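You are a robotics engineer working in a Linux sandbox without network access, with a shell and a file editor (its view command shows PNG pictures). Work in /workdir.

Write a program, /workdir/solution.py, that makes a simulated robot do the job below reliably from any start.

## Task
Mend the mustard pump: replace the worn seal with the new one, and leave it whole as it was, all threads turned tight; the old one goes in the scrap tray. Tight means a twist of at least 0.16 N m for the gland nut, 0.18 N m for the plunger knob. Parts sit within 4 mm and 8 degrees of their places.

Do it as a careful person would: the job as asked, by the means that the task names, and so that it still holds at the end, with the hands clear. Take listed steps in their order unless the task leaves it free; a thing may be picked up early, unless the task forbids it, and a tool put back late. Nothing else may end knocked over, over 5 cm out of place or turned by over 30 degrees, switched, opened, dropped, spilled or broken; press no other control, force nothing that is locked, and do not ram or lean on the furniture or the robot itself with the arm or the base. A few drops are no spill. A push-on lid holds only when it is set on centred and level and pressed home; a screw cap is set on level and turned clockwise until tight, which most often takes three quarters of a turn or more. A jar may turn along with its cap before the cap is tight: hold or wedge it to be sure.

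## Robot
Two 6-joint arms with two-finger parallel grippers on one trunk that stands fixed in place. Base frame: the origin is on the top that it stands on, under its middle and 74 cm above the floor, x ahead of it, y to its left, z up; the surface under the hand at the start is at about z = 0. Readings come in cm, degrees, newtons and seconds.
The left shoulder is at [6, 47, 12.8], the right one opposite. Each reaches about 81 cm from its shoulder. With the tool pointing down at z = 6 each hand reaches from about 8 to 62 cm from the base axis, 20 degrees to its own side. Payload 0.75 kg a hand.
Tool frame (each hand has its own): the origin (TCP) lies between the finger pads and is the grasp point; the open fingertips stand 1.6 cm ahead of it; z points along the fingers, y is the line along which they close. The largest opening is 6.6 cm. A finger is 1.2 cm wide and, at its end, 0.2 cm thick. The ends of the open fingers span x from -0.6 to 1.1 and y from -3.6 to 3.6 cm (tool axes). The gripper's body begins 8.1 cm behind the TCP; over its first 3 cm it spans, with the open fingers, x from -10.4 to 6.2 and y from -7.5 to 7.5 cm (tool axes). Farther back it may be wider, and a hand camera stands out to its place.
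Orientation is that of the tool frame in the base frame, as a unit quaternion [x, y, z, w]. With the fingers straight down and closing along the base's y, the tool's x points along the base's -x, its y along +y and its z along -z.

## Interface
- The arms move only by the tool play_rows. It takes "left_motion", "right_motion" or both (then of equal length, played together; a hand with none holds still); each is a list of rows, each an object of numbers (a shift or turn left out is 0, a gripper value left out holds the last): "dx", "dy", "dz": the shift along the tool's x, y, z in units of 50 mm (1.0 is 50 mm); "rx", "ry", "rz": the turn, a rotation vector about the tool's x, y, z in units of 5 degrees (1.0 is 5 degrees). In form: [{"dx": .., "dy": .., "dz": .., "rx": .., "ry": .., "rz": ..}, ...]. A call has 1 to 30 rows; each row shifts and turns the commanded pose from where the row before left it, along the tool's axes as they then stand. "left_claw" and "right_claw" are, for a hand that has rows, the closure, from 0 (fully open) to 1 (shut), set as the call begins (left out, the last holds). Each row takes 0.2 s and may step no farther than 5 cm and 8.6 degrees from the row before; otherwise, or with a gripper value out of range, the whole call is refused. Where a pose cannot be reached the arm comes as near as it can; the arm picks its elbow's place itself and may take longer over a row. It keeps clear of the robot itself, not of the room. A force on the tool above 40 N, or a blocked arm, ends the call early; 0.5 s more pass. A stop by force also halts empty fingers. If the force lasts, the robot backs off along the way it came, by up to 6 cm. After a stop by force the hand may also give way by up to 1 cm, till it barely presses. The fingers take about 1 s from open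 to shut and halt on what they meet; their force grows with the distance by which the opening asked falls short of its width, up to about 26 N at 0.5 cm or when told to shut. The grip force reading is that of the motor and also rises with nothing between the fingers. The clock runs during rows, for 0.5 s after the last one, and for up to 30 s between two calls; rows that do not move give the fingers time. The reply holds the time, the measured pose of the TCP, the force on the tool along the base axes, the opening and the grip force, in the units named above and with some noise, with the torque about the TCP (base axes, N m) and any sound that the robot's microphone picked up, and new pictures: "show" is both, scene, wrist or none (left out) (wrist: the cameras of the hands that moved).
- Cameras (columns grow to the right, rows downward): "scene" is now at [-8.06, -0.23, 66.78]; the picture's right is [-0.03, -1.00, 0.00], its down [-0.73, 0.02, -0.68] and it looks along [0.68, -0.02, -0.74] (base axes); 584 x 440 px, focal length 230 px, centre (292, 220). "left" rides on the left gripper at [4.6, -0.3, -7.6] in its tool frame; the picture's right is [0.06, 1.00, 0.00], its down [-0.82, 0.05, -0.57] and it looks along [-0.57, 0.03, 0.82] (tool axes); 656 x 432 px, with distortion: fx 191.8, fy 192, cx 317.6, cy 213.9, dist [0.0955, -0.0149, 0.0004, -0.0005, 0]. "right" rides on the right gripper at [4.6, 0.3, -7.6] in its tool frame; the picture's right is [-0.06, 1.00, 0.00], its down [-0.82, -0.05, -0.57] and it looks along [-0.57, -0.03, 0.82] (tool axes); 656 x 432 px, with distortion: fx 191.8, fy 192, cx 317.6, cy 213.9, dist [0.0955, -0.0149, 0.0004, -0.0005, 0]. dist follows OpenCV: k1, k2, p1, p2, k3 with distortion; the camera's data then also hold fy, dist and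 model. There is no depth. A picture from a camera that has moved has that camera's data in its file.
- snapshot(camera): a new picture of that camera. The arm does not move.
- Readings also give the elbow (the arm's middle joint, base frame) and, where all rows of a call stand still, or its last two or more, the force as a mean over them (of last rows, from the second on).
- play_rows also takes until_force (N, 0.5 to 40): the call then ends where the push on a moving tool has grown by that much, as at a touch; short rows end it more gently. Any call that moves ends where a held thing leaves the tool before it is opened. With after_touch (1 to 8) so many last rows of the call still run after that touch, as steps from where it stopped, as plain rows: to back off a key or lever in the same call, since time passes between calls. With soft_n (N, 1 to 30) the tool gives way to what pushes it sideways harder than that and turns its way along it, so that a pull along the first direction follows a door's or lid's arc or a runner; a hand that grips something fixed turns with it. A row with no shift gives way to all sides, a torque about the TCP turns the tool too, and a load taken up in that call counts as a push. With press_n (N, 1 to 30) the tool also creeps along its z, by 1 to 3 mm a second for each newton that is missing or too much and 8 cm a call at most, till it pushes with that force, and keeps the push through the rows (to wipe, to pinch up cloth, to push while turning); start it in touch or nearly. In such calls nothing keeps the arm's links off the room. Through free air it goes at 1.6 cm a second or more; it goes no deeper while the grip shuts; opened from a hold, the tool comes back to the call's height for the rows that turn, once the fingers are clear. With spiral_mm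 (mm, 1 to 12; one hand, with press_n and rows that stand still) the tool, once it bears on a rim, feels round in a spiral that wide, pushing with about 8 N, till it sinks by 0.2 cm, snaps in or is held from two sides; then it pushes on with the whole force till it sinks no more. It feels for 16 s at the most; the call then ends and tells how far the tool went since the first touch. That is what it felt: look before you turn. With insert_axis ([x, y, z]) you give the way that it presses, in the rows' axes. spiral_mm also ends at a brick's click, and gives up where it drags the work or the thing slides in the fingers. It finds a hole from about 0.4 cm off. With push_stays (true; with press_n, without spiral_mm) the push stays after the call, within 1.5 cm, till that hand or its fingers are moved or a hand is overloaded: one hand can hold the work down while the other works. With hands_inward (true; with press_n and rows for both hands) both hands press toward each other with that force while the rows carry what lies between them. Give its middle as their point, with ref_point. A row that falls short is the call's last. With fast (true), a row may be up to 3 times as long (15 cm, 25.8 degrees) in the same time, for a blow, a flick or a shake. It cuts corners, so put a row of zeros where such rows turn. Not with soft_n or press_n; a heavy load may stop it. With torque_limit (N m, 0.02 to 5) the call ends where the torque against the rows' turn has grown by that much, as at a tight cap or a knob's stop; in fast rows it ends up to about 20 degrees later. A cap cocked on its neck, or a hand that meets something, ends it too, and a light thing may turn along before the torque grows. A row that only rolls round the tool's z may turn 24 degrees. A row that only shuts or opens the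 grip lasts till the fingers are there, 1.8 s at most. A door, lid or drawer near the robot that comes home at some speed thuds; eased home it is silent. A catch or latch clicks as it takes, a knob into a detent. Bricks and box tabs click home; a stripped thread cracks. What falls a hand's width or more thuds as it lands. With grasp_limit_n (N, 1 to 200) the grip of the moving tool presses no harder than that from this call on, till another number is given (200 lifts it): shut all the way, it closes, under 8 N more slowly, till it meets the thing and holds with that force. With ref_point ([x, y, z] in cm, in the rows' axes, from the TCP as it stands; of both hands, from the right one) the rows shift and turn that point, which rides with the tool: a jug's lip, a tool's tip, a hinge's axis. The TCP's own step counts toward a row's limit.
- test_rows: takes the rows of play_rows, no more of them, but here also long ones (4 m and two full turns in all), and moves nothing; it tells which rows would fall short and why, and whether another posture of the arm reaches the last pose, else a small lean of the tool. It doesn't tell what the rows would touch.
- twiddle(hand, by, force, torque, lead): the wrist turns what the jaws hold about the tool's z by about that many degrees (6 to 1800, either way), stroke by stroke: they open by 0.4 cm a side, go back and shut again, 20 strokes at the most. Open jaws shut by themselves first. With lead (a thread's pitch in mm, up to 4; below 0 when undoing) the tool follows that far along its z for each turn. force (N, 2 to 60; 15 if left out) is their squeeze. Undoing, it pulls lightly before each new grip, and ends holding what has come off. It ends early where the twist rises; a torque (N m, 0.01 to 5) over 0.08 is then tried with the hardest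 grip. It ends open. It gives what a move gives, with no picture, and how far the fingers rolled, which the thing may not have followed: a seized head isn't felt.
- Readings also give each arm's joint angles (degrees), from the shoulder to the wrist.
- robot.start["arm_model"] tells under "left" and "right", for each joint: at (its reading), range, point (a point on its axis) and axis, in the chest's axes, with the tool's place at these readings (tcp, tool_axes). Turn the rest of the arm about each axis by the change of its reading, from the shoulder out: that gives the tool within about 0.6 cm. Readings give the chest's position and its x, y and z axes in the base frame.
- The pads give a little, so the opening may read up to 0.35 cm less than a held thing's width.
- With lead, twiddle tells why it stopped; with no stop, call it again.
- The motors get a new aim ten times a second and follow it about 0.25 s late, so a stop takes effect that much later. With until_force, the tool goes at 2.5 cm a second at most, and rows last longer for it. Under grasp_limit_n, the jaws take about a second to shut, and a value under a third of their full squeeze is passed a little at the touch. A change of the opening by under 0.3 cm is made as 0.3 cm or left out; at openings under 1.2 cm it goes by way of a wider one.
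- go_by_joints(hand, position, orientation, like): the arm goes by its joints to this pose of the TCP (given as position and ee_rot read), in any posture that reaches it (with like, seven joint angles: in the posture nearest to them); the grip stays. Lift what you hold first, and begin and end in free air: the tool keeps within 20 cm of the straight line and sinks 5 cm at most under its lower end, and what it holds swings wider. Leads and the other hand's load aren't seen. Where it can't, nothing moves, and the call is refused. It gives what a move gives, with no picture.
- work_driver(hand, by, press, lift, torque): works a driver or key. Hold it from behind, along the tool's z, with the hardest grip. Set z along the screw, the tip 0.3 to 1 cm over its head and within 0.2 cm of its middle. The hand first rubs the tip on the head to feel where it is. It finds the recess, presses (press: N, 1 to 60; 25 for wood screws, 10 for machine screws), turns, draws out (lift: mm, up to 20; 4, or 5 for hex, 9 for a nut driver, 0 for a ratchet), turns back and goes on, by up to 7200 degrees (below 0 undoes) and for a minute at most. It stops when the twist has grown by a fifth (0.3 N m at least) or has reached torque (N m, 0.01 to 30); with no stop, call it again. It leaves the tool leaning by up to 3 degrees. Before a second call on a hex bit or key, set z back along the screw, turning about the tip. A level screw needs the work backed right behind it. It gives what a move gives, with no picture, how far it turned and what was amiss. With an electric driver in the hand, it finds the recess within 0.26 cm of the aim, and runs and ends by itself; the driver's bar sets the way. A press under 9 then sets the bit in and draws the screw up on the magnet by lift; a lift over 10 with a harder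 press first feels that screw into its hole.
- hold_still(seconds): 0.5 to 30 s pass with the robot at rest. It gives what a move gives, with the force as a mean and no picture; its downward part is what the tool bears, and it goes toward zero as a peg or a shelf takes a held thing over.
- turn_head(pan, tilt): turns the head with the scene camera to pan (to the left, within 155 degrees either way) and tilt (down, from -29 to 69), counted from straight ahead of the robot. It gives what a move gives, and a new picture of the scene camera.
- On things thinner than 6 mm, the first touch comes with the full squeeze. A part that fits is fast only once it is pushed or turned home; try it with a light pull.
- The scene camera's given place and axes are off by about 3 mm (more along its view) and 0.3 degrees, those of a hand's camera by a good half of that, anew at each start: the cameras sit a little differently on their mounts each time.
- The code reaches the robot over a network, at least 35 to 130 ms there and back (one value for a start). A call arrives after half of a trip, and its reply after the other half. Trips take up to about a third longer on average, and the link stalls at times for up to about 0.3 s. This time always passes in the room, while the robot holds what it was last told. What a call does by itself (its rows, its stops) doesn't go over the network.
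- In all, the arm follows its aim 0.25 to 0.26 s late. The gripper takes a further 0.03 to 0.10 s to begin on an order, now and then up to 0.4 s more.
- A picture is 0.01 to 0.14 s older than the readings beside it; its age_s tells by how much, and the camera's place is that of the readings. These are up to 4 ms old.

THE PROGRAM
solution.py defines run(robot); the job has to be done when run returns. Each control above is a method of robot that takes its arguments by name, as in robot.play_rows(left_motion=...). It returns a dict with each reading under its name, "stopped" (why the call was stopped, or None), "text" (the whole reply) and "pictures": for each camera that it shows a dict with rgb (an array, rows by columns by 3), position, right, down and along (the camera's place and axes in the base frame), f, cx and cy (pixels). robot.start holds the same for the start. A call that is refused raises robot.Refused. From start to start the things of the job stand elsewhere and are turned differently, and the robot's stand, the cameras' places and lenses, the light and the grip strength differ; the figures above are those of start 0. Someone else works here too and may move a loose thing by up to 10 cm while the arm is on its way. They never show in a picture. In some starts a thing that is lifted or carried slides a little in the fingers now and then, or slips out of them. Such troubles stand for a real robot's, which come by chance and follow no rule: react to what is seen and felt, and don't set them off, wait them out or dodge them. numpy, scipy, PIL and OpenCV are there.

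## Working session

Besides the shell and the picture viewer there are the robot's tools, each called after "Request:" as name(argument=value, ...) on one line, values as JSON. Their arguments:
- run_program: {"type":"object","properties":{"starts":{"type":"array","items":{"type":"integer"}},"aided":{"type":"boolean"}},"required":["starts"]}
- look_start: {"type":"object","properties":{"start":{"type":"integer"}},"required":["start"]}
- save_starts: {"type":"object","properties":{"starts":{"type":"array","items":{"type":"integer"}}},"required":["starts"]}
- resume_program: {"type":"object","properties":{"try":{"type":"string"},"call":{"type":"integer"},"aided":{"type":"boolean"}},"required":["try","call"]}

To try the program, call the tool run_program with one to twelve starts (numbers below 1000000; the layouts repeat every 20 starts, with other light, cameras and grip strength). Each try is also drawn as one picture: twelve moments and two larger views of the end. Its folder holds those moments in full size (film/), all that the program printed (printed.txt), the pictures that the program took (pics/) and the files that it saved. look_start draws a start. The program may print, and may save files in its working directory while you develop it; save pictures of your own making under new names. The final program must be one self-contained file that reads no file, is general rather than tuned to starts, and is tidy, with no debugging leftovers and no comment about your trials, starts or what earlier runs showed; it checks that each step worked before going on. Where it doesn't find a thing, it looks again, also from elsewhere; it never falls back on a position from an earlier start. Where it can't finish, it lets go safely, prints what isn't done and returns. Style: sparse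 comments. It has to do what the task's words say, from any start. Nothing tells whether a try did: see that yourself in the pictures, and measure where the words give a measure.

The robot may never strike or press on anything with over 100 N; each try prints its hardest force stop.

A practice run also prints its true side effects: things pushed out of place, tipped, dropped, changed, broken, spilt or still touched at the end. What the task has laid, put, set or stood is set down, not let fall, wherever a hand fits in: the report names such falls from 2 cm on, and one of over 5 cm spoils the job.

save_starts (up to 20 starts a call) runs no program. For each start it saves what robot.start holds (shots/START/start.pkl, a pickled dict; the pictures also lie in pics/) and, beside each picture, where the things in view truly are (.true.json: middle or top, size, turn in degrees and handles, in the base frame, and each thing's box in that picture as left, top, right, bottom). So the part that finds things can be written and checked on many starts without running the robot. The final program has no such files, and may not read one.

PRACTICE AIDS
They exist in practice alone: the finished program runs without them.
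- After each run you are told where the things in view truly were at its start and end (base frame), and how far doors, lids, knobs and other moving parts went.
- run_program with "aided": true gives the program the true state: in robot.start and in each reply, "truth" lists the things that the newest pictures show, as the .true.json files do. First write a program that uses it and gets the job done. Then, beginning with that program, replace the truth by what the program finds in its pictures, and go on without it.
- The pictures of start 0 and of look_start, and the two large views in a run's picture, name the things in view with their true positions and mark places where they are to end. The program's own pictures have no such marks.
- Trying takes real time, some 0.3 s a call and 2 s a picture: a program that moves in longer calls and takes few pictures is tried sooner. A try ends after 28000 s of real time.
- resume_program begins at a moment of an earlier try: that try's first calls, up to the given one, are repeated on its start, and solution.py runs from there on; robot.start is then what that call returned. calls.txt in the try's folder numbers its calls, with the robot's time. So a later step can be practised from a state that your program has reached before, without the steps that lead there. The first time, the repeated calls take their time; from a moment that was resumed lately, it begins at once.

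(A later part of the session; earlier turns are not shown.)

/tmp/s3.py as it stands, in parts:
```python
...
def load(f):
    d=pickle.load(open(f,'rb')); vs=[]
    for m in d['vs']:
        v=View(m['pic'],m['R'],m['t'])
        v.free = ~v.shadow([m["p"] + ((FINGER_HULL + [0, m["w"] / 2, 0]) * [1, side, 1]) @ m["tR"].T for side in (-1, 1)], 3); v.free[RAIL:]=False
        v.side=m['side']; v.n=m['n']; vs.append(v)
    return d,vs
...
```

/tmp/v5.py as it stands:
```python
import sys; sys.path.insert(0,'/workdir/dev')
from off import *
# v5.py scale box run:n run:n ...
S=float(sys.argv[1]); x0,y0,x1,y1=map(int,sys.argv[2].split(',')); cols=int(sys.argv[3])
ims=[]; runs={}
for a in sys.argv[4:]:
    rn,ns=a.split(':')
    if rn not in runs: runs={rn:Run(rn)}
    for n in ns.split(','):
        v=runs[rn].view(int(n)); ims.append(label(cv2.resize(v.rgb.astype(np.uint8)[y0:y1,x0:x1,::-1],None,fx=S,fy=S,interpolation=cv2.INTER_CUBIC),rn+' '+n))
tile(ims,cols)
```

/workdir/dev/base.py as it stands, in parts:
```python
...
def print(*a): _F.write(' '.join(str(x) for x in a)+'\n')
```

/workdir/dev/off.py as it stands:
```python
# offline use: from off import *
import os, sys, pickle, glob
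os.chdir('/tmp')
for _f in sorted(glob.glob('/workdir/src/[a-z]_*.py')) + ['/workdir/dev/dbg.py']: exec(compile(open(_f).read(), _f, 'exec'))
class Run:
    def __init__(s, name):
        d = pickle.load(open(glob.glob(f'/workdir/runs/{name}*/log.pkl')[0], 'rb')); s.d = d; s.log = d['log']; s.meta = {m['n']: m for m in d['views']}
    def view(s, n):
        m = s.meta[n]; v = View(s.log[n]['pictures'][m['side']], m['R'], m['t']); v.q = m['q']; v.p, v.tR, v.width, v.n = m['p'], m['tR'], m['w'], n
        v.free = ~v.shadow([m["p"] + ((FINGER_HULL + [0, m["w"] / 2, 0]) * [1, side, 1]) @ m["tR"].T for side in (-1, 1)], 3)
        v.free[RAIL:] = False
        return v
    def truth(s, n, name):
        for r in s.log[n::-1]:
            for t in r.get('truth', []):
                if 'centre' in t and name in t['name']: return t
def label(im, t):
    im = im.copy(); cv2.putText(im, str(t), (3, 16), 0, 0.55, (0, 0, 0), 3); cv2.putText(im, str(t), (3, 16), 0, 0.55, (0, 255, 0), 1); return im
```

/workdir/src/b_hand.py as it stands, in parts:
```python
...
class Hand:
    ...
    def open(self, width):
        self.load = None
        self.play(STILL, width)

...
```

Request:
run_program(starts=[120,121,122,123,124,125,126,127,132,134,137,138], aided=true)

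```text
start 120: the program ran to its end; ended at 1657 s after 753 calls; force stops 0; side effects: none; picture: runs/040_start120/film.png
truly, at the start (base frame, cm): new seal middle [36.1, -32.2, 0.5], turned -52.0 degrees; return spring middle [29.5, -3.0, 17.3], turned -90.0 degrees; gland nut middle [29.5, -3.0, 13.4], turned -90.0 degrees; plunger knob middle [29.5, -3.0, 20.4], turned -90.0 degrees; scrap tray top [26.5, 25.0, 0.4], turned -90.0 degrees; mustard pump middle [27.3, -3.0, 10.4], turned -90.0 degrees; peg board middle [26.5, -27.0, 0.8], turned -90.0 degrees; scrap tray middle [26.5, 25.0, 1.3], turned -90.0 degrees; leaflet middle [60.4, -23.6, 13.3], turned -98.0 degrees
truly, at the end (base frame, cm): return spring middle [29.8, -3.2, 17.3], turned 77.0 degrees; gland nut middle [29.6, -3.2, 13.4], turned -74.0 degrees; plunger knob middle [29.6, -3.2, 20.4], turned 136.0 degrees; worn seal middle [26.6, 25.5, 0.9], turned 37.0 degrees; scrap tray top [26.5, 25.0, 0.4], turned -90.0 degrees; peg board middle [26.5, -27.0, 0.8], turned -90.0 degrees; scrap tray middle [26.5, 25.0, 1.3], turned -90.0 degrees
trial 0 spring  T[18.9, -8.2, 1.0]/90/34.0 OK 63 s  T[37.6, -18.8, 2.0]/0/89.0
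trial 1 bush  T[29.4, -5.9, 11.1]/0/133.0 OK 56 s  T[32.2, -40.0, 1.3]/90/-120.0
trial 2 gland nut  T[21.4, 8.7, 1.9]/180/-89.0 OK 62 s  T[10.6, -18.6, 2.2]/90/-152.0
trial 3 plunger knob  T[22.2, -13.5, 1.1]/0/157.0 OK 33 s  T[15.3, -9.8, 1.1]/0/157.0
trial 4 new seal  T[4.4, -9.0, 0.5]/0/2.0 OK 40 s  T[24.6, -17.8, 0.5]/0/-3.0
trial 5 spring  T[22.0, -11.8, 1.0]/90/-42.0 OK 60 s  T[34.9, -18.6, 2.0]/180/-180.0
DONE

start 121: the program ran to its end; ended at 1921 s after 704 calls; force stops 1, the hardest at 49 N; side effects: none; picture: runs/040_start121/film.png
truly, at the start (base frame, cm): new seal middle [12.9, -19.4, 0.5], turned 132.0 degrees; return spring middle [29.5, -3.0, 17.3], turned -90.0 degrees; gland nut middle [29.5, -3.0, 13.4], turned -90.0 degrees; plunger knob middle [29.5, -3.0, 20.4], turned -90.0 degrees; scrap tray top [26.5, 25.0, 0.4], turned -90.0 degrees; mustard pump middle [27.3, -3.0, 10.4], turned -90.0 degrees; peg board middle [26.5, -27.0, 0.8], turned -90.0 degrees; scrap tray middle [26.5, 25.0, 1.3], turned -90.0 degrees
truly, at the end (base frame, cm): 
trial 0 spring  T[22.9, 1.0, 2.0]/180/-64.0 OK 46 s  T[16.8, -9.3, 2.1]/179/-3.0
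trial 1 bush  T[41.1, -25.9, 0.6]/0/-88.0 OK 88 s  T[41.1, -25.9, 0.6]/0/-88.0
Trouble: the fingers closed to 3.09 cm, which is not the gland nut
Trouble: the gland nut is not to be found within reach
Trouble: the fingers closed to 0.0 cm, which is not the gland nut
Trouble: the gland nut is not to be found within reach
trial 2 gland nut  T[44.0, -14.0, 1.9]/0/-96.0 FAILED 867 s  T[44.0, -14.0, 1.9]/0/-96.0
trial 3 plunger knob  T[23.1, -17.1, 1.1]/0/-66.0 OK 51 s  T[23.1, -17.1, 1.1]/0/-66.0
trial 4 new seal  T[12.9, -19.4, 0.5]/0/132.0 OK 44 s  T[12.9, -19.4, 0.5]/0/132.0
Trouble: the right arm was stopped: stopped in row 4 (right hand): the force on the tool passed its limit at 49 N (the readings are from after the stop); the commanded pose is now the measured one
Trouble: the spring slipped from the fingers
trial 5 spring  T[16.8, -9.3, 2.1]/179/-3.0 OK 154 s  T[16.8, -9.3, 2.1]/179/-3.0

start 122: the program ran to its end; ended at 1757 s after 669 calls; force stops 0; side effects: none; picture: runs/040_start122/film.png
truly, at the start (base frame, cm): new seal middle [34.2, -11.4, 0.5], turned 93.0 degrees; return spring middle [29.5, 2.0, 17.3], turned -90.0 degrees; gland nut middle [29.5, 2.0, 13.4], turned -90.0 degrees; plunger knob middle [29.5, 2.0, 20.4], turned -90.0 degrees; scrap tray top [26.5, 30.0, 0.4], turned -90.0 degrees; mustard pump middle [27.3, 2.0, 10.4], turned -90.0 degrees; scrap tray middle [26.5, 30.0, 1.3], turned -90.0 degrees; peg board middle [26.5, -22.0, 0.8], turned -90.0 degrees
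truly, at the end (base frame, cm): new seal middle [21.9, 15.4, 0.5], turned 146.0 degrees; guide bush middle [30.9, 6.0, 11.1], turned -95.0 degrees; return spring middle [34.5, 17.2, 2.0], turned 120.0 degrees; gland nut middle [9.1, 16.9, 1.9], turned -121.0 degrees; plunger knob middle [7.8, 4.4, 1.1], turned -76.0 degrees; worn seal middle [26.8, 30.2, 0.9], turned -33.0 degrees; scrap tray top [26.5, 30.0, 0.4], turned -90.0 degrees; mustard pump middle [26.4, 1.0, 10.4], turned -77.0 degrees; scrap tray middle [26.5, 30.0, 1.3], turned -90.0 degrees; peg board middle [26.5, -22.0, 0.8], turned -90.0 degrees
Trouble: the worn seal slipped from the fingers
Trouble: the worn seal is back on the pump
trial 0 spring  T[23.0, -1.2, 2.0]/0/55.0 OK 46 s  T[40.4, 24.4, 2.0]/0/49.0
Trouble: the fingers closed to 0.0 cm, which is not the bush
Trouble: the fingers closed to 0.0 cm, which is not the bush
Trouble: the fingers closed to 0.0 cm, which is not the bush
Trouble: the fingers closed to 1.01 cm, which is not the bush
trial 1 bush  T[32.8, 5.8, 11.1]/0/-108.0 FAILED 272 s  T[31.0, 6.0, 11.1]/0/-95.0
trial 2 gland nut  T[39.5, -2.4, 1.9]/0/-126.0 OK 54 s  T[9.1, 16.9, 1.9]/0/-121.0
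Trouble: the plunger knob is not to be found within reach
Trouble: the plunger knob is not to be found within reach
Trouble: the plunger knob is not to be found within reach
Trouble: the plunger knob is not to be found within reach
trial 3 plunger knob  T[7.8, 4.4, 1.1]/180/-76.0 FAILED 473 s  T[7.8, 4.4, 1.1]/180/-76.0
trial 4 new seal  T[21.0, 4.2, 0.5]/0/110.0 OK 40 s  T[21.9, 15.4, 0.5]/0/146.0
trial 5 spring  T[25.0, 3.7, 12.5]/0/128.0 OK 116 s  T[34.5, 17.2, 2.0]/0/120.0

start 123: the program ran to its end; ended at 1429 s after 540 calls; force stops 0; side effects: mustard pump tipped; mustard pump was pushed out of place; picture: runs/040_start123/film.png
truly, at the start (base frame, cm): new seal middle [38.2, -7.8, 0.5], turned 36.0 degrees; return spring middle [24.5, -8.0, 17.3], turned -90.0 degrees; gland nut middle [24.5, -8.0, 13.4], turned -90.0 degrees; plunger knob middle [24.5, -8.0, 20.4], turned -90.0 degrees; scrap tray top [21.5, 20.0, 0.4], turned -90.0 degrees; mustard pump middle [22.3, -8.0, 10.4], turned -90.0 degrees; peg board middle [21.5, -32.0, 0.8], turned -90.0 degrees; leaflet middle [52.4, -36.5, 13.3], turned -103.0 degrees; scrap tray middle [21.5, 20.0, 1.3], turned -90.0 degrees
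truly, at the end (base frame, cm): new seal middle [38.2, -7.8, 0.5], turned 36.0 degrees; guide bush middle [22.6, -22.4, 0.6], turned 67.0 degrees; return spring middle [24.4, -6.4, 1.1], turned -121.0 degrees; gland nut middle [41.1, 9.9, 5.5], turned 155.0 degrees; plunger knob middle [20.9, -4.2, 1.1], turned -45.0 degrees; worn seal middle [21.5, 20.3, 0.9], turned -28.0 degrees; scrap tray top [21.5, 20.0, 0.4], turned -90.0 degrees; peg board middle [21.5, -32.0, 0.8], turned -90.0 degrees; leaflet middle [52.4, -36.5, 13.3], turned -103.0 degrees; scrap tray middle [21.5, 20.0, 1.3], turned -90.0 degrees
trial 0 spring  T[25.8, -15.4, 2.0]/180/-35.0 OK 38 s  T[31.4, -24.1, 2.0]/180/-55.0
trial 1 bush  T[29.9, -34.5, 0.6]/0/-96.0 OK 84 s  T[29.9, -34.5, 0.6]/0/-96.0
Trouble: the fingers closed to 2.9 cm, which is not the gland nut
Trouble: the gland nut is back on the pump
Trouble: the gland nut slipped from the fingers
Trouble: the gland nut slipped from the fingers
trial 2 gland nut  T[4.3, -17.2, 1.9]/0/-42.0 FAILED 205 s  T[4.3, -17.2, 1.9]/0/-42.0
trial 3 plunger knob  T[13.4, -19.1, 1.1]/0/-39.0 OK 52 s  T[13.4, -19.1, 1.1]/0/-39.0
Trouble: the pump is not where it was
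Trouble: the pump is not where it was
Trouble: the pump is not where it was
Trouble: the pump is not where it was
NO FETCH 4 new seal
Trouble: the pump is not where it was
Trouble: the pump is not where it was
Trouble: the pump is not where it was
Trouble: the pump is not where it was
trial 5 spring  T[24.4, -6.4, 1.1]/90/-121.0 FAILED 243 s  T[24.4, -6.4, 1.1]/90/-121.0

start 124: the program ran to its end; ended at 1443 s after 582 calls; force stops 0; side effects: none; picture: runs/040_start124/film.png
truly, at the start (base frame, cm): new seal middle [17.8, -15.2, 0.5], turned -150.0 degrees; return spring middle [29.5, 2.0, 17.3], turned -90.0 degrees; gland nut middle [29.5, 2.0, 13.4], turned -90.0 degrees; plunger knob middle [29.5, 2.0, 20.4], turned -90.0 degrees; scrap tray top [26.5, 30.0, 0.4], turned -90.0 degrees; leaflet middle [46.3, -34.8, 13.3], turned -78.0 degrees; mustard pump middle [27.3, 2.0, 10.4], turned -90.0 degrees; scrap tray middle [26.5, 30.0, 1.3], turned -90.0 degrees; peg board middle [26.5, -22.0, 0.8], turned -90.0 degrees
truly, at the end (base frame, cm): guide bush middle [42.2, 14.3, 0.6], turned -52.0 degrees; return spring middle [10.8, 15.7, 1.1], turned 121.0 degrees; gland nut middle [32.1, 20.2, 2.2], turned -65.0 degrees; plunger knob middle [19.9, 14.1, 2.1], turned -90.0 degrees; worn seal middle [26.3, 29.8, 0.9], turned -29.0 degrees; scrap tray top [26.5, 30.2, 0.4], turned -89.0 degrees; scrap tray middle [26.5, 30.2, 1.3], turned -89.0 degrees; mustard pump middle [27.2, 2.0, 10.4], turned -90.0 degrees; leaflet middle [46.3, -34.8, 13.3], turned -78.0 degrees; peg board middle [26.5, -22.0, 0.8], turned -90.0 degrees
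trial 0 spring  T[43.4, -6.3, 1.1]/90/115.0 OK 64 s  T[33.4, 17.1, 1.1]/90/-57.0
trial 1 bush  T[28.4, 5.8, 11.1]/180/-71.0 OK 36 s  T[42.2, 14.3, 0.6]/180/-52.0
Trouble: the fingers closed to 3.27 cm, which is not the gland nut
Trouble: the fingers closed to 3.27 cm, which is not the gland nut
Trouble: the gland nut is not to be found within reach
Trouble: the fingers closed to 3.25 cm, which is not the gland nut
trial 2 gland nut  T[33.3, 20.9, 2.2]/90/-60.0 FAILED 232 s  T[32.2, 19.9, 2.1]/90/-60.0
trial 3 plunger knob  T[32.3, 9.4, 1.1]/177/69.0 OK 61 s  T[19.9, 14.1, 2.1]/90/-90.0
trial 4 new seal  T[12.1, 15.5, 0.5]/0/134.0 OK 34 s  T[16.7, 23.3, 0.5]/0/135.0
Trouble: the fingers closed to 3.96 cm, which is not the spring
trial 5 spring  T[24.5, 47.1, 33.0]/91/179.0 OK 271 s  T[10.8, 15.7, 1.1]/90/121.0

start 125: the program ran to its end; ended at 1603 s after 583 calls; force stops 0; side effects: pump spring on the floor; picture: runs/040_start125/film.png
truly, at the start (base frame, cm): new seal middle [20.4, -27.4, 1.3], turned -35.0 degrees; return spring middle [29.5, -8.0, 17.3], turned -90.0 degrees; gland nut middle [29.5, -8.0, 13.4], turned -90.0 degrees; plunger knob middle [29.5, -8.0, 20.4], turned -90.0 degrees; scrap tray top [26.5, 20.0, 0.4], turned -90.0 degrees; mustard pump middle [27.3, -8.0, 10.4], turned -90.0 degrees; peg board middle [22.6, -30.3, 0.8], turned -80.0 degrees; leaflet middle [45.0, -39.1, 13.3], turned -88.0 degrees; scrap tray middle [26.5, 20.0, 1.3], turned -90.0 degrees
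truly, at the end (base frame, cm): 
Trouble: the spring is not to be found within reach
Trouble: the spring is not to be found within reach
Trouble: the spring is not to be found within reach
Trouble: the spring is not to be found within reach
trial 0 spring  T[-30.9, 91.6, -72.9]/90/-56.0 FAILED 746 s  T[-30.9, 91.6, -72.9]/90/-56.0
trial 1 bush  T[27.2, -6.0, 11.1]/0/164.0 OK 61 s  T[35.3, 6.9, 0.6]/0/142.0
trial 2 gland nut  T[25.5, -5.6, 12.7]/90/-12.0 OK 60 s  T[11.0, -13.2, 2.1]/176/162.0
trial 3 plunger knob  T[17.6, -18.9, 1.1]/0/-60.0 OK 61 s  T[17.6, -18.9, 1.1]/0/-60.0
trial 4 new seal  T[20.4, -27.4, 1.3]/0/-35.0 OK 38 s  T[20.4, -27.4, 1.3]/0/-35.0

start 126: the program ran to its end; ended at 956 s after 439 calls; force stops 1, the hardest at 40 N; side effects: mustard pump tipped; mustard pump was pushed out of place; pump nut is still touched; picture: runs/040_start126/film.png
truly, at the start (base frame, cm): new seal middle [34.7, -3.4, 0.5], turned -117.0 degrees; return spring middle [24.5, 2.0, 17.3], turned -90.0 degrees; gland nut middle [24.5, 2.0, 13.4], turned -90.0 degrees; plunger knob middle [24.5, 2.0, 20.4], turned -90.0 degrees; scrap tray top [21.5, 30.0, 0.4], turned -90.0 degrees; mustard pump middle [22.3, 2.0, 10.4], turned -90.0 degrees; scrap tray middle [21.5, 30.0, 1.3], turned -90.0 degrees; leaflet middle [52.2, -29.9, 13.3], turned -105.0 degrees; peg board middle [21.5, -22.0, 0.8], turned -90.0 degrees
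truly, at the end (base frame, cm): new seal middle [34.7, -3.4, 0.5], turned -117.0 degrees; guide bush middle [25.1, -30.9, 0.6], turned -146.0 degrees; return spring middle [34.0, 20.0, 2.0], turned -40.0 degrees; gland nut middle [33.0, 18.4, 9.1], turned -137.0 degrees; plunger knob middle [17.5, 16.8, 1.1], turned -52.0 degrees; worn seal middle [21.2, 29.7, 0.9], turned -16.0 degrees; scrap tray top [21.5, 30.0, 0.4], turned -90.0 degrees; scrap tray middle [21.5, 30.0, 1.3], turned -90.0 degrees; mustard pump middle [26.8, 0.8, 8.1], turned -90.0 degrees; leaflet middle [52.2, -29.9, 13.3], turned -105.0 degrees; peg board middle [21.5, -22.0, 0.8], turned -90.0 degrees
trial 0 spring  T[30.4, 13.6, 2.0]/0/-28.0 OK 31 s  T[34.0, 20.0, 2.0]/0/-40.0
Trouble: the left arm was stopped: stopped in row 7 (left hand): the force on the tool passed its limit at 40 N (the readings are from after the stop); the commanded pose is now the measured one
trial 1 bush  T[10.0, -22.3, 0.6]/180/-148.0 OK 107 s  T[25.1, -30.9, 0.6]/180/-146.0
Trouble: the left hand does not reach there
Trouble: the left hand does not reach there
Trouble: the left hand does not reach there
Trouble: the left hand does not reach there
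NO FETCH 2 gland nut
Trouble: the left hand does not reach there
Trouble: the left hand does not reach there
Trouble: the left hand does not reach there
Trouble: the left hand does not reach there
NO FETCH 3 plunger knob
Trouble: the left hand does not reach there
Trouble: the left hand does not reach there
Trouble: the left hand does not reach there
Trouble: the left hand does not reach there
NO FETCH 4 new seal
Trouble: the left hand does not reach there
Trouble: the left hand does not reach there
Trouble: the left hand does not reach there
Trouble: the left hand does not reach there
NO FETCH 5 spring

start 127: the program ran to its end; ended at 1551 s after 589 calls; force stops 0; side effects: none; picture: runs/040_start127/film.png
truly, at the start (base frame, cm): new seal middle [22.8, -29.5, 0.5], turned 41.0 degrees; return spring middle [29.5, 2.0, 17.3], turned -90.0 degrees; gland nut middle [29.5, 2.0, 13.4], turned -90.0 degrees; plunger knob middle [29.5, 2.0, 20.4], turned -90.0 degrees; scrap tray top [26.5, 30.0, 0.4], turned -90.0 degrees; mustard pump middle [27.3, 2.0, 10.4], turned -90.0 degrees; peg board middle [26.5, -22.0, 0.8], turned -90.0 degrees; scrap tray middle [26.5, 30.0, 1.3], turned -90.0 degrees
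truly, at the end (base frame, cm): 
Trouble: the spring is not to be found within reach
Trouble: the spring is back on the pump
Trouble: the spring has slid in the fingers
Trouble: the spring has slid in the fingers
trial 0 spring  T[29.8, 2.1, 14.7]/0/-111.0 FAILED 297 s  T[29.5, 2.0, 17.3]/2/-100.0
Trouble: the fingers closed to 0.0 cm, which is not the bush
Trouble: the fingers closed to 0.0 cm, which is not the bush
trial 1 bush  T[24.3, 16.3, 0.6]/179/91.0 OK 310 s  T[38.8, 22.6, 0.6]/180/104.0
trial 2 gland nut  T[43.4, 13.6, 1.9]/0/-62.0 OK 62 s  T[43.4, 13.6, 1.9]/0/-62.0
trial 3 plunger knob  T[20.7, 15.3, 1.1]/0/-62.0 OK 79 s  T[20.7, 15.3, 1.1]/0/-62.0
Trouble: the fingers closed to 3.19 cm, which is not the new seal
trial 4 new seal  T[22.8, -29.5, 0.5]/0/41.0 OK 111 s  T[22.8, -29.5, 0.5]/0/41.0

start 132: the program ran to its end; ended at 2416 s after 822 calls; force stops 0; side effects: none; picture: runs/040_start132/film.png
truly, at the start (base frame, cm): new seal middle [32.4, -18.9, 0.5], turned 53.0 degrees; return spring middle [24.5, -3.0, 17.3], turned -90.0 degrees; gland nut middle [24.5, -3.0, 13.4], turned -90.0 degrees; plunger knob middle [24.5, -3.0, 20.4], turned -90.0 degrees; scrap tray top [21.5, 25.0, 0.4], turned -90.0 degrees; mustard pump middle [22.3, -3.0, 10.4], turned -90.0 degrees; peg board middle [21.5, -27.0, 0.8], turned -90.0 degrees; scrap tray middle [21.5, 25.0, 1.3], turned -90.0 degrees; leaflet middle [56.1, -32.7, 13.3], turned -78.0 degrees
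truly, at the end (base frame, cm): new seal middle [12.4, 12.9, 1.3], turned 151.0 degrees; guide bush middle [29.6, -2.8, 11.1], turned -156.0 degrees; return spring middle [10.1, -8.4, 2.0], turned -18.0 degrees; gland nut middle [24.6, -3.0, 18.8], turned -85.0 degrees; plunger knob middle [41.7, -21.8, 1.1], turned 67.0 degrees; mustard pump middle [22.1, -2.6, 10.4], turned -94.0 degrees; peg board middle [21.5, -27.0, 0.8], turned -90.0 degrees; scrap tray middle [21.5, 25.0, 1.3], turned -90.0 degrees; leaflet middle [56.2, -32.7, 13.3], turned -79.0 degrees
trial 0 spring  T[22.4, 6.5, 1.1]/90/69.0 OK 70 s  T[32.6, 11.4, 2.0]/180/162.0
Trouble: the fingers closed to 0.0 cm, which is not the bush
Trouble: the fingers closed to 0.0 cm, which is not the bush
Trouble: the fingers closed to 0.0 cm, which is not the bush
Trouble: the fingers closed to 0.0 cm, which is not the bush
trial 1 bush  T[29.1, -1.6, 11.8]/90/-73.0 FAILED 329 s  T[28.9, -1.8, 11.8]/90/-78.0
Trouble: the gland nut is not to be found within reach
Trouble: the fingers closed to 3.25 cm, which is not the gland nut
Trouble: the gland nut is not to be found within reach
Trouble: the gland nut is not to be found within reach
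trial 2 gland nut  T[24.4, -2.7, 19.1]/29/-54.0 FAILED 886 s  T[24.6, -3.0, 18.8]/37/-85.0
Trouble: the plunger knob is not to be found within reach
Trouble: the plunger knob is not to be found within reach
Trouble: the plunger knob is not to be found within reach
Trouble: the plunger knob is not to be found within reach
trial 3 plunger knob  T[41.7, -21.8, 1.1]/180/67.0 FAILED 352 s  T[41.7, -21.8, 1.1]/180/67.0
trial 4 new seal  T[19.8, 3.5, 1.4]/90/119.0 OK 46 s  T[12.4, 12.9, 1.3]/90/151.0
Trouble: the left hand has no free way
Trouble: the left hand has no free way
Trouble: the left hand has no free way
Trouble: the left hand does not reach [10.1 -9.2 20. ]
NO FETCH 5 spring

start 134: the program ran to its end; ended at 1891 s after 705 calls; force stops 0; side effects: none; picture: runs/040_start134/film.png
truly, at the start (base frame, cm): new seal middle [26.4, -28.0, 0.5], turned -176.0 degrees; return spring middle [29.5, 7.0, 17.3], turned -90.0 degrees; gland nut middle [29.5, 7.0, 13.4], turned -90.0 degrees; plunger knob middle [29.5, 7.0, 20.4], turned -90.0 degrees; scrap tray top [26.5, 35.0, 0.4], turned -90.0 degrees; mustard pump middle [27.3, 7.0, 10.4], turned -90.0 degrees; scrap tray middle [26.5, 35.0, 1.3], turned -90.0 degrees; peg board middle [26.5, -17.0, 0.8], turned -90.0 degrees
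truly, at the end (base frame, cm): 
trial 0 spring  T[26.6, 23.7, 1.1]/90/-136.0 OK 46 s  T[35.1, 21.9, 1.1]/90/-89.0
Trouble: the fingers closed to 0.0 cm, which is not the bush
Trouble: the fingers closed to 0.99 cm, which is not the bush
Trouble: the fingers closed to 0.0 cm, which is not the bush
Trouble: the fingers closed to 0.0 cm, which is not the bush
trial 1 bush  T[28.7, 23.8, 1.2]/151/168.0 FAILED 275 s  T[28.7, 23.8, 1.2]/151/168.0
Trouble: the gland nut is not to be found within reach
Trouble: the fingers closed to 5.35 cm, which is not the gland nut
trial 2 gland nut  T[45.6, 20.4, 1.9]/0/-66.0 OK 430 s  T[45.6, 20.4, 1.9]/0/-66.0
trial 3 plunger knob  T[17.9, 18.9, 1.1]/0/-66.0 OK 43 s  T[17.9, 18.9, 1.1]/0/-66.0
Trouble: the new seal is not to be found within reach
Trouble: the new seal is not to be found within reach
Trouble: the new seal is not to be found within reach
Trouble: the new seal is not to be found within reach
trial 4 new seal  T[26.4, -28.0, 0.5]/0/-176.0 FAILED 362 s  T[26.4, -28.0, 0.5]/0/-176.0
trial 5 spring  T[35.1, 21.9, 1.1]/90/-89.0 OK 57 s  T[35.1, 21.9, 1.1]/90/-89.0

start 137: the program ran to its end; ended at 1314 s after 572 calls; force stops 0; side effects: none; picture: runs/040_start137/film.png
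truly, at the start (base frame, cm): new seal middle [8.1, -29.2, 0.5], turned -45.0 degrees; return spring middle [19.5, -3.0, 17.3], turned -90.0 degrees; gland nut middle [19.5, -3.0, 13.4], turned -90.0 degrees; plunger knob middle [19.5, -3.0, 20.4], turned -90.0 degrees; scrap tray top [16.5, 25.0, 0.4], turned -90.0 degrees; leaflet middle [49.6, -23.2, 13.3], turned -74.0 degrees; mustard pump middle [17.3, -3.0, 10.4], turned -90.0 degrees; peg board middle [16.5, -27.0, 0.8], turned -90.0 degrees; scrap tray middle [16.5, 25.0, 1.3], turned -90.0 degrees
truly, at the end (base frame, cm): 
trial 0 spring  T[14.9, -13.4, 1.1]/90/-82.0 OK 41 s  T[25.5, -18.5, 1.1]/90/-88.0
Trouble: the fingers closed to 0.0 cm, which is not the bush
trial 1 bush  T[13.1, -10.6, 0.6]/0/-45.0 OK 102 s  T[-6.2, -18.7, 0.6]/0/-49.0
trial 2 gland nut  T[17.0, -5.9, 12.7]/90/-35.0 OK 38 s  T[3.2, -18.7, 2.2]/90/-30.0
Trouble: the plunger knob is not to be found within reach
Trouble: the plunger knob is not to be found within reach
Trouble: the plunger knob is not to be found within reach
Trouble: the plunger knob is not to be found within reach
trial 3 plunger knob  T[6.6, 2.8, 1.4]/172/124.0 FAILED 312 s  T[6.6, 2.8, 1.4]/172/124.0
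trial 4 new seal  T[8.1, -29.2, 0.5]/0/-45.0 OK 38 s  T[8.1, -29.2, 0.5]/0/-45.0
trial 5 spring  T[25.5, -18.5, 1.1]/90/-88.0 OK 128 s  T[25.5, -18.5, 1.1]/90/-88.0

start 138: the program ran to its end; ended at 1621 s after 786 calls; force stops 1, the hardest at 40 N; side effects: none; picture: runs/040_start138/film.png
truly, at the start (base frame, cm): new seal middle [21.3, -18.8, 0.5], turned -44.0 degrees; return spring middle [24.5, -8.0, 17.3], turned -90.0 degrees; gland nut middle [24.5, -8.0, 13.4], turned -90.0 degrees; plunger knob middle [24.5, -8.0, 20.4], turned -90.0 degrees; scrap tray top [21.5, 20.0, 0.4], turned -90.0 degrees; mustard pump middle [22.3, -8.0, 10.4], turned -90.0 degrees; peg board middle [21.5, -32.0, 0.8], turned -90.0 degrees; leaflet middle [56.0, -31.5, 13.3], turned -76.0 degrees
truly, at the end (base frame, cm): return spring middle [24.6, -8.0, 17.3], turned 64.0 degrees; gland nut middle [24.6, -8.1, 13.4], turned -59.0 degrees; plunger knob middle [24.6, -8.1, 20.4], turned -12.0 degrees; worn seal middle [21.6, 20.3, 0.9], turned 33.0 degrees; scrap tray top [21.5, 20.0, 0.4], turned -90.0 degrees; peg board middle [21.5, -32.0, 0.8], turned -90.0 degrees; leaflet middle [56.0, -31.5, 13.3], turned -76.0 degrees; scrap tray middle [21.5, 20.0, 1.3], turned -90.0 degrees
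trial 0 spring  T[25.2, -11.3, 12.5]/0/-88.0 OK 36 s  T[30.0, -22.7, 2.0]/0/-90.0
trial 1 bush  T[22.3, -5.2, 11.1]/0/134.0 OK 49 s  T[31.5, -34.4, 0.6]/0/131.0
trial 2 gland nut  T[11.3, -9.8, 1.9]/0/-57.0 OK 36 s  T[1.2, -19.9, 1.9]/0/-48.0
trial 3 plunger knob  T[38.4, -24.5, 1.1]/180/-87.0 OK 46 s  T[11.3, -13.8, 2.1]/90/-153.0
trial 4 new seal  T[24.9, -2.9, 11.0]/0/56.0 OK 44 s  T[18.0, -21.7, 0.5]/0/56.0
trial 5 spring  T[25.2, -15.1, 1.0]/90/-92.0 OK 48 s  T[30.3, -23.7, 1.1]/90/-2.0
Trouble: the right arm was stopped: stopped in row 5 (right hand): the force on the tool passed its limit at 40 N (the readings are from after the stop); the commanded pose is now the measured one
DONE
```

```bash
cd /workdir; awk '/==== trial 1/,/==== trial 2/' runs/040_start126/dbg.txt | cut -c1-230 | head -60
```

```text
==== trial 1 bush
> fetch (left, bush)
 > pick (left, bush)
  > find (left, bush)
    254 t479 open(4.03) ->  p [34.74 20.04  9.84] r 75 w 4.05 Fz -4.0 Tz -0.02
     256 t485 spot_part(view256, [ 8.9  16.88  0.56], 14) -> ([ 8.87 16.9   0.6 ]) [at [ 8.9  16.88  0.56] [0. 0. 1.]] T[8.4, 16.5, 0.6]/0/-76.0
    256 t485 examine(view256) -> True s1.68 [at [ 8.92 16.92  0.55] [0. 0. 1.]] T[8.4, 16.5, 0.6]/0/-76.0
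   256 t485 hover() -> [ 82.7    4.88 128.24   2.21  49.56 122.15] [at [ 8.92 16.92  0.55] [0. 0. 1.]] T[8.4, 16.5, 0.6]/0/-76.0
  259 touch to [ 9.16 17.1   1.86] err [-0.08  0.05 -0.14] Fz 1.2
  260 t492 close_on([ 8.92 16.92  0.55], [0. 0. 1.], 20) ->  [held [ 0.24 -0.    1.16] -0] T[8.3, 16.7, 0.6]/0/-75.0 p [ 9.03 17.17  1.71] r 122 w 2.38 Fz 3.1 Tz -0.01
   ! 264 play_rows None heard: thud, thud
264 t506 open(4.03) ->  p [23.95  1.62 24.63] r -101 w 3.97 Fz -8.5 Tz -0.01
DROP bush 1.0 213 pump [24.49  1.98 -0.  ]
> recover ()
 > survey ()
LANDED  T[10.0, -22.3, 0.6]/180/-148.0
== checkpoint d1 call 268
> remove (bush)
 > pick (left, bush)
  > find (left, bush)
   > survey ()
   269 t520 spot_part(view269, [24.48  1.99 -0.  ]) -> ([21.1 -0.3 11. ], [20.85  4.02 11.  ], [28.04  4.3  11.  ], [ 10.35 -22.33   0.6 ]) [at None [0. 0. 1.]] T[10.0, -22.3, 0.6]/180/-148.0
     271 t531 spot_part(view271, [21.1 -0.3 11. ], 14) -> ([24.48 -1.64 11.  ]) [at [21.1 -0.3 11. ] [0. 0. 1.]] T[10.0, -22.3, 0.6]/180/-148.0
    271 t531 examine(view271) -> True s0.65 [at [19.86  1.27 11.63] [ 0.98  0.19 -0.  ]] T[10.0, -22.3, 0.6]/180/-148.0
     273 t543 spot_part(view273, [19.86  1.27 11.63], 14) -> ([21.51 -0.54 11.  ], [20.98  4.2  11.  ]) [at [19.86  1.27 11.63] [ 0.98  0.19 -0.  ]] T[10.0, -22.3, 0.6]/180/-148.0
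    273 t543 examine(view273) -> True s0.69 [at [18.76  2.63 11.64] [-0.11 -0.99 -0.  ]] T[10.0, -22.3, 0.6]/180/-148.0
    274 t548 open(2.80) ->  p [17.03  0.59 17.46] r 101 w 2.77 Fz -1.3 Tz -0.09
     276 t552 spot_part(view276, [18.76  2.63 11.64], 14) -> ([23.96  3.   11.  ]) [at [18.76  2.63 11.64] [-0.11 -0.99 -0.  ]] T[10.0, -22.3, 0.6]/180/-148.0
    276 t552 examine(view276) -> False s0.00 [at [18.76  2.63 11.64] [-0.11 -0.99 -0.  ]] T[10.0, -22.3, 0.6]/180/-148.0
   276 t552 hover() -> [72.35 22.74 77.88  2.21 82.06 69.68] [at [18.76  2.63 11.64] [-0.11 -0.99 -0.  ]] T[10.0, -22.3, 0.6]/180/-148.0
  282 touch to [19.06  2.6  12.94] err [-0.08  0.01 -0.07] Fz 3.9
  283 t569 close_on([18.76  2.63 11.64], [-0.11 -0.99 -0.  ], 20) ->  [held [0.04 0.   1.2 ] -90] T[10.0, -22.3, 0.6]/180/-148.0 p [18.79  2.41 12.85] r 71 w 1.04 Fz 1.7 Tz 0.11
  284 ASTRAY [ 0.98  0.63 -0.96] at [19.76  3.03 15.88] sag [ 1.08 -0.79 -0.98  0.31  0.11 -0.82] elbow 72
 > set_down (left, [20])
  284 t570 stance([20]) -> [113.23  20.68 124.69 -46.96  73.92 148.97] [held [0.04 0.   1.2 ] -90] T[10.0, -22.3, 0.6]/180/-148.0
   ! 285 play_rows stopped in row 7 (left hand): the force on the tool passed its limit at 40 N (the readings are from after the stop); the commanded pose is now the measured one stopped in row 7 (left hand): the force on the tool
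 !! set_down: the left arm was stopped: stopped in row 7 (left hand): the force on the tool passed its limit at 40 N (the readings are from after the stop); the commanded pose is now the measured one
!! remove: the left arm was stopped: stopped in row 7 (left hand): the force on the tool passed its limit at 40 N (the readings are from after the stop); the commanded pose is now the measured one
> recover ()
 287 t579 open(3.83) ->  p [18.53  3.55 20.06] r 78 w 3.8 Fz -5.9 Tz 0.02
 > survey ()
> remove (bush)
 > pick (left, bush)
  > find (left, bush)
   > survey ()
   290 t587 spot_part(view290, [ 43.05 -11.93   0.  ]) -> ([ 10.33 -22.33   0.6 ]) [at None [-0.11 -0.99 -0.  ]] T[10.0, -22.3, 0.6]/180/-148.0
    291 t590 open(4.03) ->  p [ 26.45 -46.87  32.93] r -1 w 4.01 Fz -4.1 Tz -0.04
     294 t600 spot_part(view294, [ 10.33 -22.33   0.6 ], 14) -> ([ 10.1  -22.34   0.6 ]) [at [ 10.33 -22.33   0.6 ] [0. 0. 1.]] T[10.0, -22.3, 0.6]/180/-148.0
    294 t600 examine(view294) -> True s1.72 [at [ 10.12 -22.35   0.56] [0. 0. 1.]] T[10.0, -22.3, 0.6]/180/-148.0
   294 t600 hover() -> [ 79.91  -4.18 139.16  -0.33  45.59  80.17] [at [ 10.12 -22.35   0.56] [0. 0. 1.]] T[10.0, -22.3, 0.6]/180/-148.0
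  300 touch to [ 10.43 -22.36   1.87] err [ 0.02 -0.09 -0.08] Fz 5.7
  301 t610 close_on([ 10.12 -22.35   0.56], [0. 0. 1.], 20) ->  [held [0.29 0.   1.12] 0] T[10.0, -22.5, 0.6]/180/-148.0 p [ 10.42 -22.48   1.67] r 80 w 2.41 Fz 5.8 Tz 0.02
 > set_down (right, [20])
  302 t611 stance([20]) -> [ 39.04  -3.25 138.46  -0.33  45.36  39.3 ] [held [0.29 0.   1.12] 0] T[10.1, -22.5, 4.7]/179/-148.0
  304 t618 see_load(view304) -> 1.00 [held [ 0.25 -0.04  1.14] 0] T[25.3, -31.1, 4.9]/180/-147.0
  306 touch to [ 25.75 -30.96   1.45] err [-0.1   0.07  0.1 ] Fz 9.5
  308 t623 open(4.03) ->  p [ 25.58 -30.83   1.58] r 40 w 4.01 Fz -0.8 Tz 0.09
   310 t626 spot_part(view310, [ 25.33 -30.89   0.44], 14) -> () [at [ 25.33 -30.89   0.44] [0. 0. 1.]] T[25.1, -30.9, 0.6]/180/-146.0
  310 t626 examine(view310) -> True s1.74 [at [ 25.3  -30.92   0.49] [0. 0. 1.]] T[25.1, -30.9, 0.6]/180/-146.0
==== trial 2 gland nut
```

```bash
cd /workdir; awk '/==== trial 2/,/==== trial 3/' runs/040_start123/dbg.txt | cut -c1-230 | head -90
```

```text
==== trial 2 gland nut
> fetch (right, gland nut)
 > pick (right, gland nut)
  > find (right, gland nut)
    315 t652 open(5.81) ->  p [ 24.77 -23.17   6.2 ] r 59 w 5.79 Fz -4.8 Tz 0.0
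     317 t657 spot_part(view317, [  4.38 -17.37   1.93], 14) -> ([  4.64 -17.39   1.9 ]) [at [  4.38 -17.37   1.93] [0. 0. 1.]] T[4.3, -17.2, 1.9]/0/-42.0
    317 t657 examine(view317) -> True s1.77 [at [  4.37 -17.38   1.86] [0. 0. 1.]] T[4.3, -17.2, 1.9]/0/-42.0
   317 t657 hover() -> [ 92.14   3.52 128.62  -2.5   50.35  92.68] [at [  4.37 -17.38   1.86] [0. 0. 1.]] T[4.3, -17.2, 1.9]/0/-42.0
  320 touch to [  4.69 -17.38   2.56] err [-0.08 -0.12 -0.05] Fz 2.9
  321 t664 close_on([  4.37 -17.38   1.86], [0. 0. 1.], 20) ->  [held [0.23 0.   0.62] -0] T[4.3, -17.2, 1.9]/0/-42.0 p [  4.6  -17.47   2.48] r 93 w 4.22 Fz 7.7 Tz -0.04
324 t671 open(5.81) ->  p [24.97 -7.17 24.88] r 67 w 5.81 Fz -7.2 Tz 0.05
DROP gland nut 1.0 5 pump [24.16 -7.52  0.  ]
> recover ()
 > survey ()
LANDED  T[4.3, -17.2, 1.9]/0/-42.0
== checkpoint d2 call 328
> remove (gland nut)
 > pick (right, gland nut)
  > find (right, gland nut)
   > survey ()
   329 t682 spot_part(view329, [24.16 -7.52  0.  ]) -> ([38.49 -7.92  1.9 ]) [at None [0. 0. 1.]] T[4.3, -17.2, 1.9]/0/-42.0
     331 t692 spot_part(view331, [38.49 -7.92  1.9 ], 14) -> () [at [38.49 -7.92  1.9 ] [0. 0. 1.]] T[4.3, -17.2, 1.9]/0/-42.0
    331 t692 examine(view331) -> False s0.00 [at [38.49 -7.92  1.9 ] [0. 0. 1.]] T[4.3, -17.2, 1.9]/0/-42.0
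   331 t692 hover() ->  [at [38.49 -7.92  1.9 ] [0. 0. 1.]] T[4.3, -17.2, 1.9]/0/-42.0
    334 t706 see_pump(view334) -> Fit([24.19 -7.77 -0.05] tilt [ 0. -0.] lv [10.4] share [0.94])
   334 t706 on_rod() -> False [at None [0. 0. 1.]] T[4.3, -17.2, 1.9]/0/-42.0
   340 t719 spot_part(view336, [24.19 -7.78  0.  ]) -> ([27.18 -8.18 12.3 ], [22.87 -4.93 12.3 ], [ 22.07 -10.35  12.3 ]) [at None [0. 0. 1.]] T[4.3, -17.2, 1.9]/0/-42.0
     342 t729 spot_part(view342, [27.18 -8.18 12.3 ], 14) -> ([37.76 -7.03  1.9 ]) [at [27.18 -8.18 12.3 ] [0. 0. 1.]] T[4.3, -17.2, 1.9]/0/-42.0
    342 t729 examine(view342) -> False s0.00 [at [27.18 -8.18 12.3 ] [0. 0. 1.]] T[4.3, -17.2, 1.9]/0/-42.0
   342 t729 hover() ->  [at [27.18 -8.18 12.3 ] [0. 0. 1.]] T[4.3, -17.2, 1.9]/0/-42.0
     344 t746 spot_part(view344, [22.87 -4.93 12.3 ], 14) -> ([27.54 -8.   12.3 ], [ 22.69 -10.69  12.3 ]) [at [22.87 -4.93 12.3 ] [0. 0. 1.]] T[4.3, -17.2, 1.9]/0/-42.0
    344 t746 examine(view344) -> True s1.31 [at [24.03 -9.51 12.56] [-0.87  0.49  0.  ]] T[4.3, -17.2, 1.9]/0/-42.0
   346 t765 hover() -> [ 81.31  33.99  74.21 -42.02 108.78 129.88] [at [24.03 -9.51 12.56] [-0.87  0.49  0.  ]] T[4.3, -17.2, 1.9]/0/-42.0
  349 touch to [23.79 -9.25 13.24] err [-0.12  0.16  0.19] Fz -0.4
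   351 t773 open(5.82) ->  p [24.74 -9.19 13.78] r 131 w 5.79 Fz -2.1 Tz 0.19
  !! close_on: the fingers closed to 2.9 cm, which is not the gland nut
 !! pick: the fingers closed to 2.9 cm, which is not the gland nut
!! remove: the fingers closed to 2.9 cm, which is not the gland nut
> recover ()
 > survey ()
> remove (gland nut)
 > pick (right, gland nut)
  > find (right, gland nut)
     359 t799 spot_part(view359, [24.03 -9.51 12.56], 14) -> ([24.18 -7.31 12.3 ]) [at [24.03 -9.51 12.56] [-0.87  0.49  0.  ]] T[4.3, -17.2, 1.9]/0/-42.0
    359 t799 examine(view359) -> False s0.00 [at [24.03 -9.51 12.56] [-0.87  0.49  0.  ]] T[4.3, -17.2, 1.9]/0/-42.0
   359 t799 hover() ->  [at [24.03 -9.51 12.56] [-0.87  0.49  0.  ]] T[4.3, -17.2, 1.9]/0/-42.0
   > survey ()
   362 t814 spot_part(view362, [24.03 -9.51 12.56]) -> () [at None [-0.87  0.49  0.  ]] T[4.3, -17.2, 1.9]/0/-42.0
    365 t824 see_pump(view365) -> Fit([24.53 -8.07 -0.04] tilt [ 0.   -0.01] lv [10.4] share [0.96])
   365 t824 on_rod() -> True [at None [-0.87  0.49  0.  ]] T[4.3, -17.2, 1.9]/0/-42.0
  !! find: the gland nut is back on the pump
 !! pick: the gland nut is back on the pump
!! remove: the gland nut is back on the pump
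> recover ()
 > survey ()
> remove (gland nut)
 > take_off (gland nut)
   372 t845 see_pump(view372) -> Fit([24.61 -8.02  0.09] tilt [-0.37  0.06] lv [10.4  12.84] share [0.98 0.48]) [lv 12.93] T[4.3, -17.2, 1.9]/0/-42.0
   374 t847 see_pump(view374) -> Fit([24.66 -8.08  0.08] tilt [-0.31  0.37] lv [10.4  13.23] share [0.92 0.44]) [lv 13.30] T[4.3, -17.2, 1.9]/0/-42.0
   377 t852 close_on([24.58 -7.98 15.2 ], [0. 0. 1.], 200) ->  [held [-0.02 -0.    0.57] -0] T[4.3, -17.2, 1.9]/0/-42.0 p [24.62 -7.97 15.78] r 161 w 4.18 Fz 3.9 Tz 0.0
   ! 379 play_rows stopped in row 9 (right hand): the held thing left the tool; the commanded pose is now the measured one stopped in row 9 (right hand): the held thing left the tool; the commanded pose is now the measured one
  !! stroke: the gland nut slipped from the fingers
 !! take_off: the gland nut slipped from the fingers
!! remove: the gland nut slipped from the fingers
> recover ()
 381 t858 open(5.61) ->  p [26.32 -9.01 16.26] r -20 w 5.66 Fz 1.6 Tz -0.05
 > survey ()
> remove (gland nut)
 > take_off (gland nut)
   387 t876 see_pump(view387) -> Fit([27.11 -8.73  0.09] tilt [-0.1  0.2] lv [10.4  12.65] share [0.98 0.93]) [lv 12.74] T[4.3, -17.2, 1.9]/0/-42.0
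   389 t878 see_pump(view389) -> Fit([27.12 -8.69  0.09] tilt [-0.06  0.01] lv [10.4  12.59] share [0.99 0.79]) [lv 12.68] T[4.3, -17.2, 1.9]/0/-42.0
   392 t882 close_on([27.1  -8.68 14.58], [0. 0. 1.], 200) ->  [held [ 0.05 -0.    0.64] -0] T[4.3, -17.2, 1.9]/0/-42.0 p [27.12 -8.74 15.21] r 160 w 4.21 Fz 4.5 Tz 0.01
   ! 394 play_rows stopped in row 9 (right hand): the held thing left the tool; the commanded pose is now the measured one stopped in row 9 (right hand): the held thing left the tool; the commanded pose is now the measured one
  !! stroke: the gland nut slipped from the fingers
 !! take_off: the gland nut slipped from the fingers
!! remove: the gland nut slipped from the fingers
> recover ()
 396 t889 open(5.61) ->  p [28.08 -9.71 15.88] r -21 w 5.63 Fz 2.8 Tz 0.03
 > survey ()
==== trial 3 plunger knob
```

```bash
cd /workdir; python3 /tmp/v5.py .7 0,0,656,432 3 040_start123:334,336,342,344,359,365 040_start126:271,273,276
```

```text
(no output)
```

View /tmp/m.png

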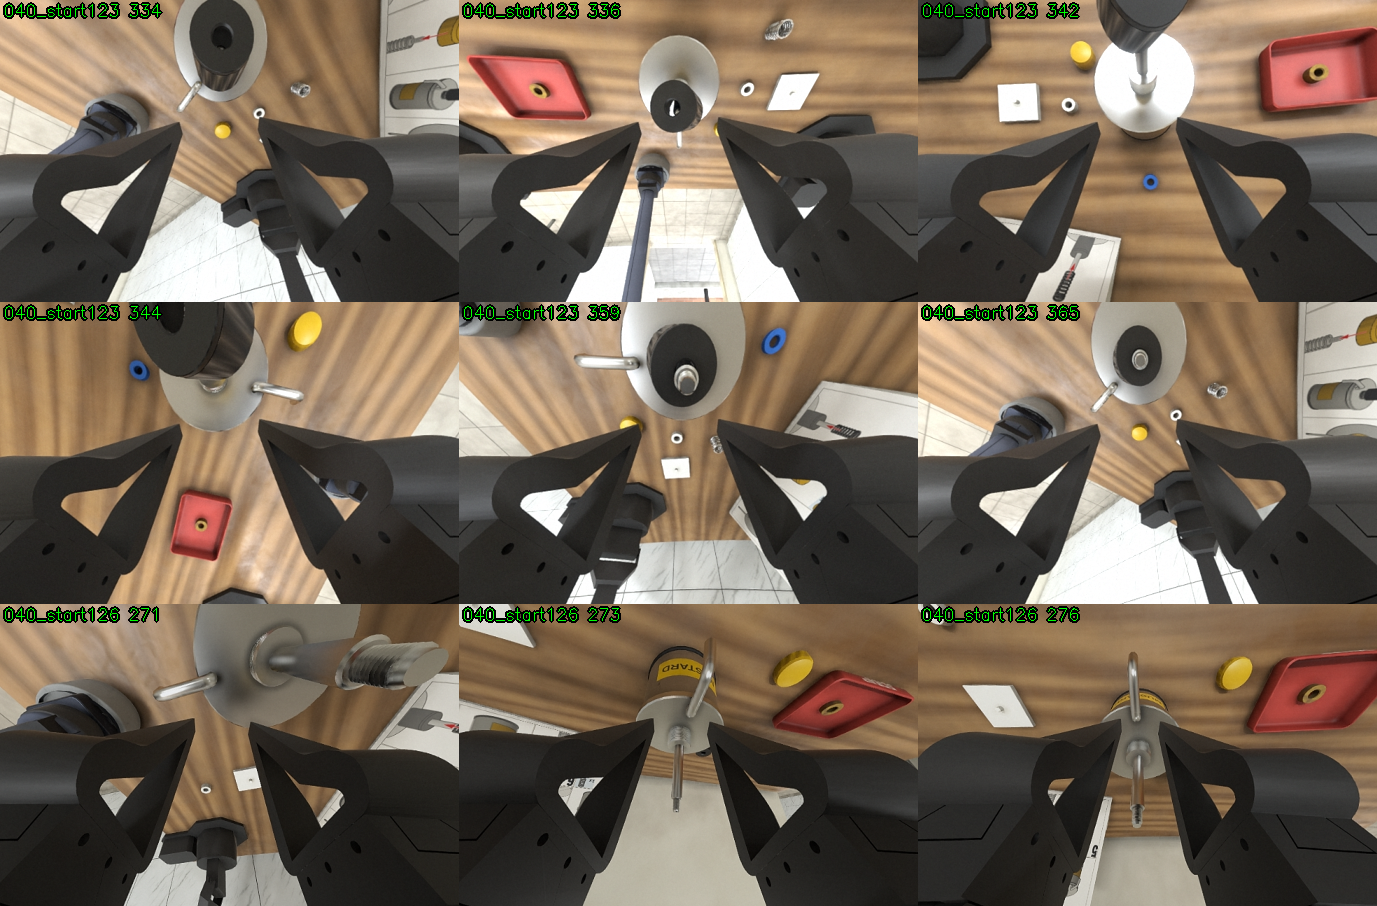

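```bash
cd /workdir; cat > /tmp/t5.py <<'E'
import sys,pickle
L=pickle.load(open('/workdir/runs/%s/log.pkl'%sys.argv[1],'rb'))['log']
for i in range(int(sys.argv[2]),int(sys.argv[3])):
    r=L[i]
    if r.get('pictures') or len(sys.argv)>4: print(i,list(r.get('pictures',{})),[(t['name'][:9],t['centre'],t.get('yaw'),t.get('tilt')) for t in r.get('truth',[]) if 'centre' in t and any(k in t['name'] for k in ('nut','pump'))], len(r.get('truth',[])))
E
python3 /tmp/t5.py 040_start123 315 400 | cut -c1-200; python3 /tmp/v5.py .7 0,0,656,432 3 040_start123:372,374,387,389; ls runs/040_start123/film | head -20
```

```text
317 ['right'] [] 0
328 ['scene'] [] 0
329 ['scene'] [] 0
331 ['right'] [] 0
334 ['right'] [] 0
336 ['right'] [] 0
338 ['right'] [] 0
340 ['right'] [] 0
342 ['right'] [] 0
344 ['right'] [] 0
356 ['scene'] [] 0
359 ['right'] [] 0
362 ['scene'] [] 0
365 ['right'] [] 0
369 ['scene'] [] 0
372 ['right'] [] 0
374 ['right'] [] 0
384 ['scene'] [] 0
387 ['right'] [] 0
389 ['right'] [] 0
399 ['scene'] [] 0
00_0s.png
01_69s.png
02_200s.png
03_388s.png
04_566s.png
05_719s.png
06_935s.png
07_1075s.png
08_1174s.png
09_1244s.png
10_1372s.png
11_1429s.png
```

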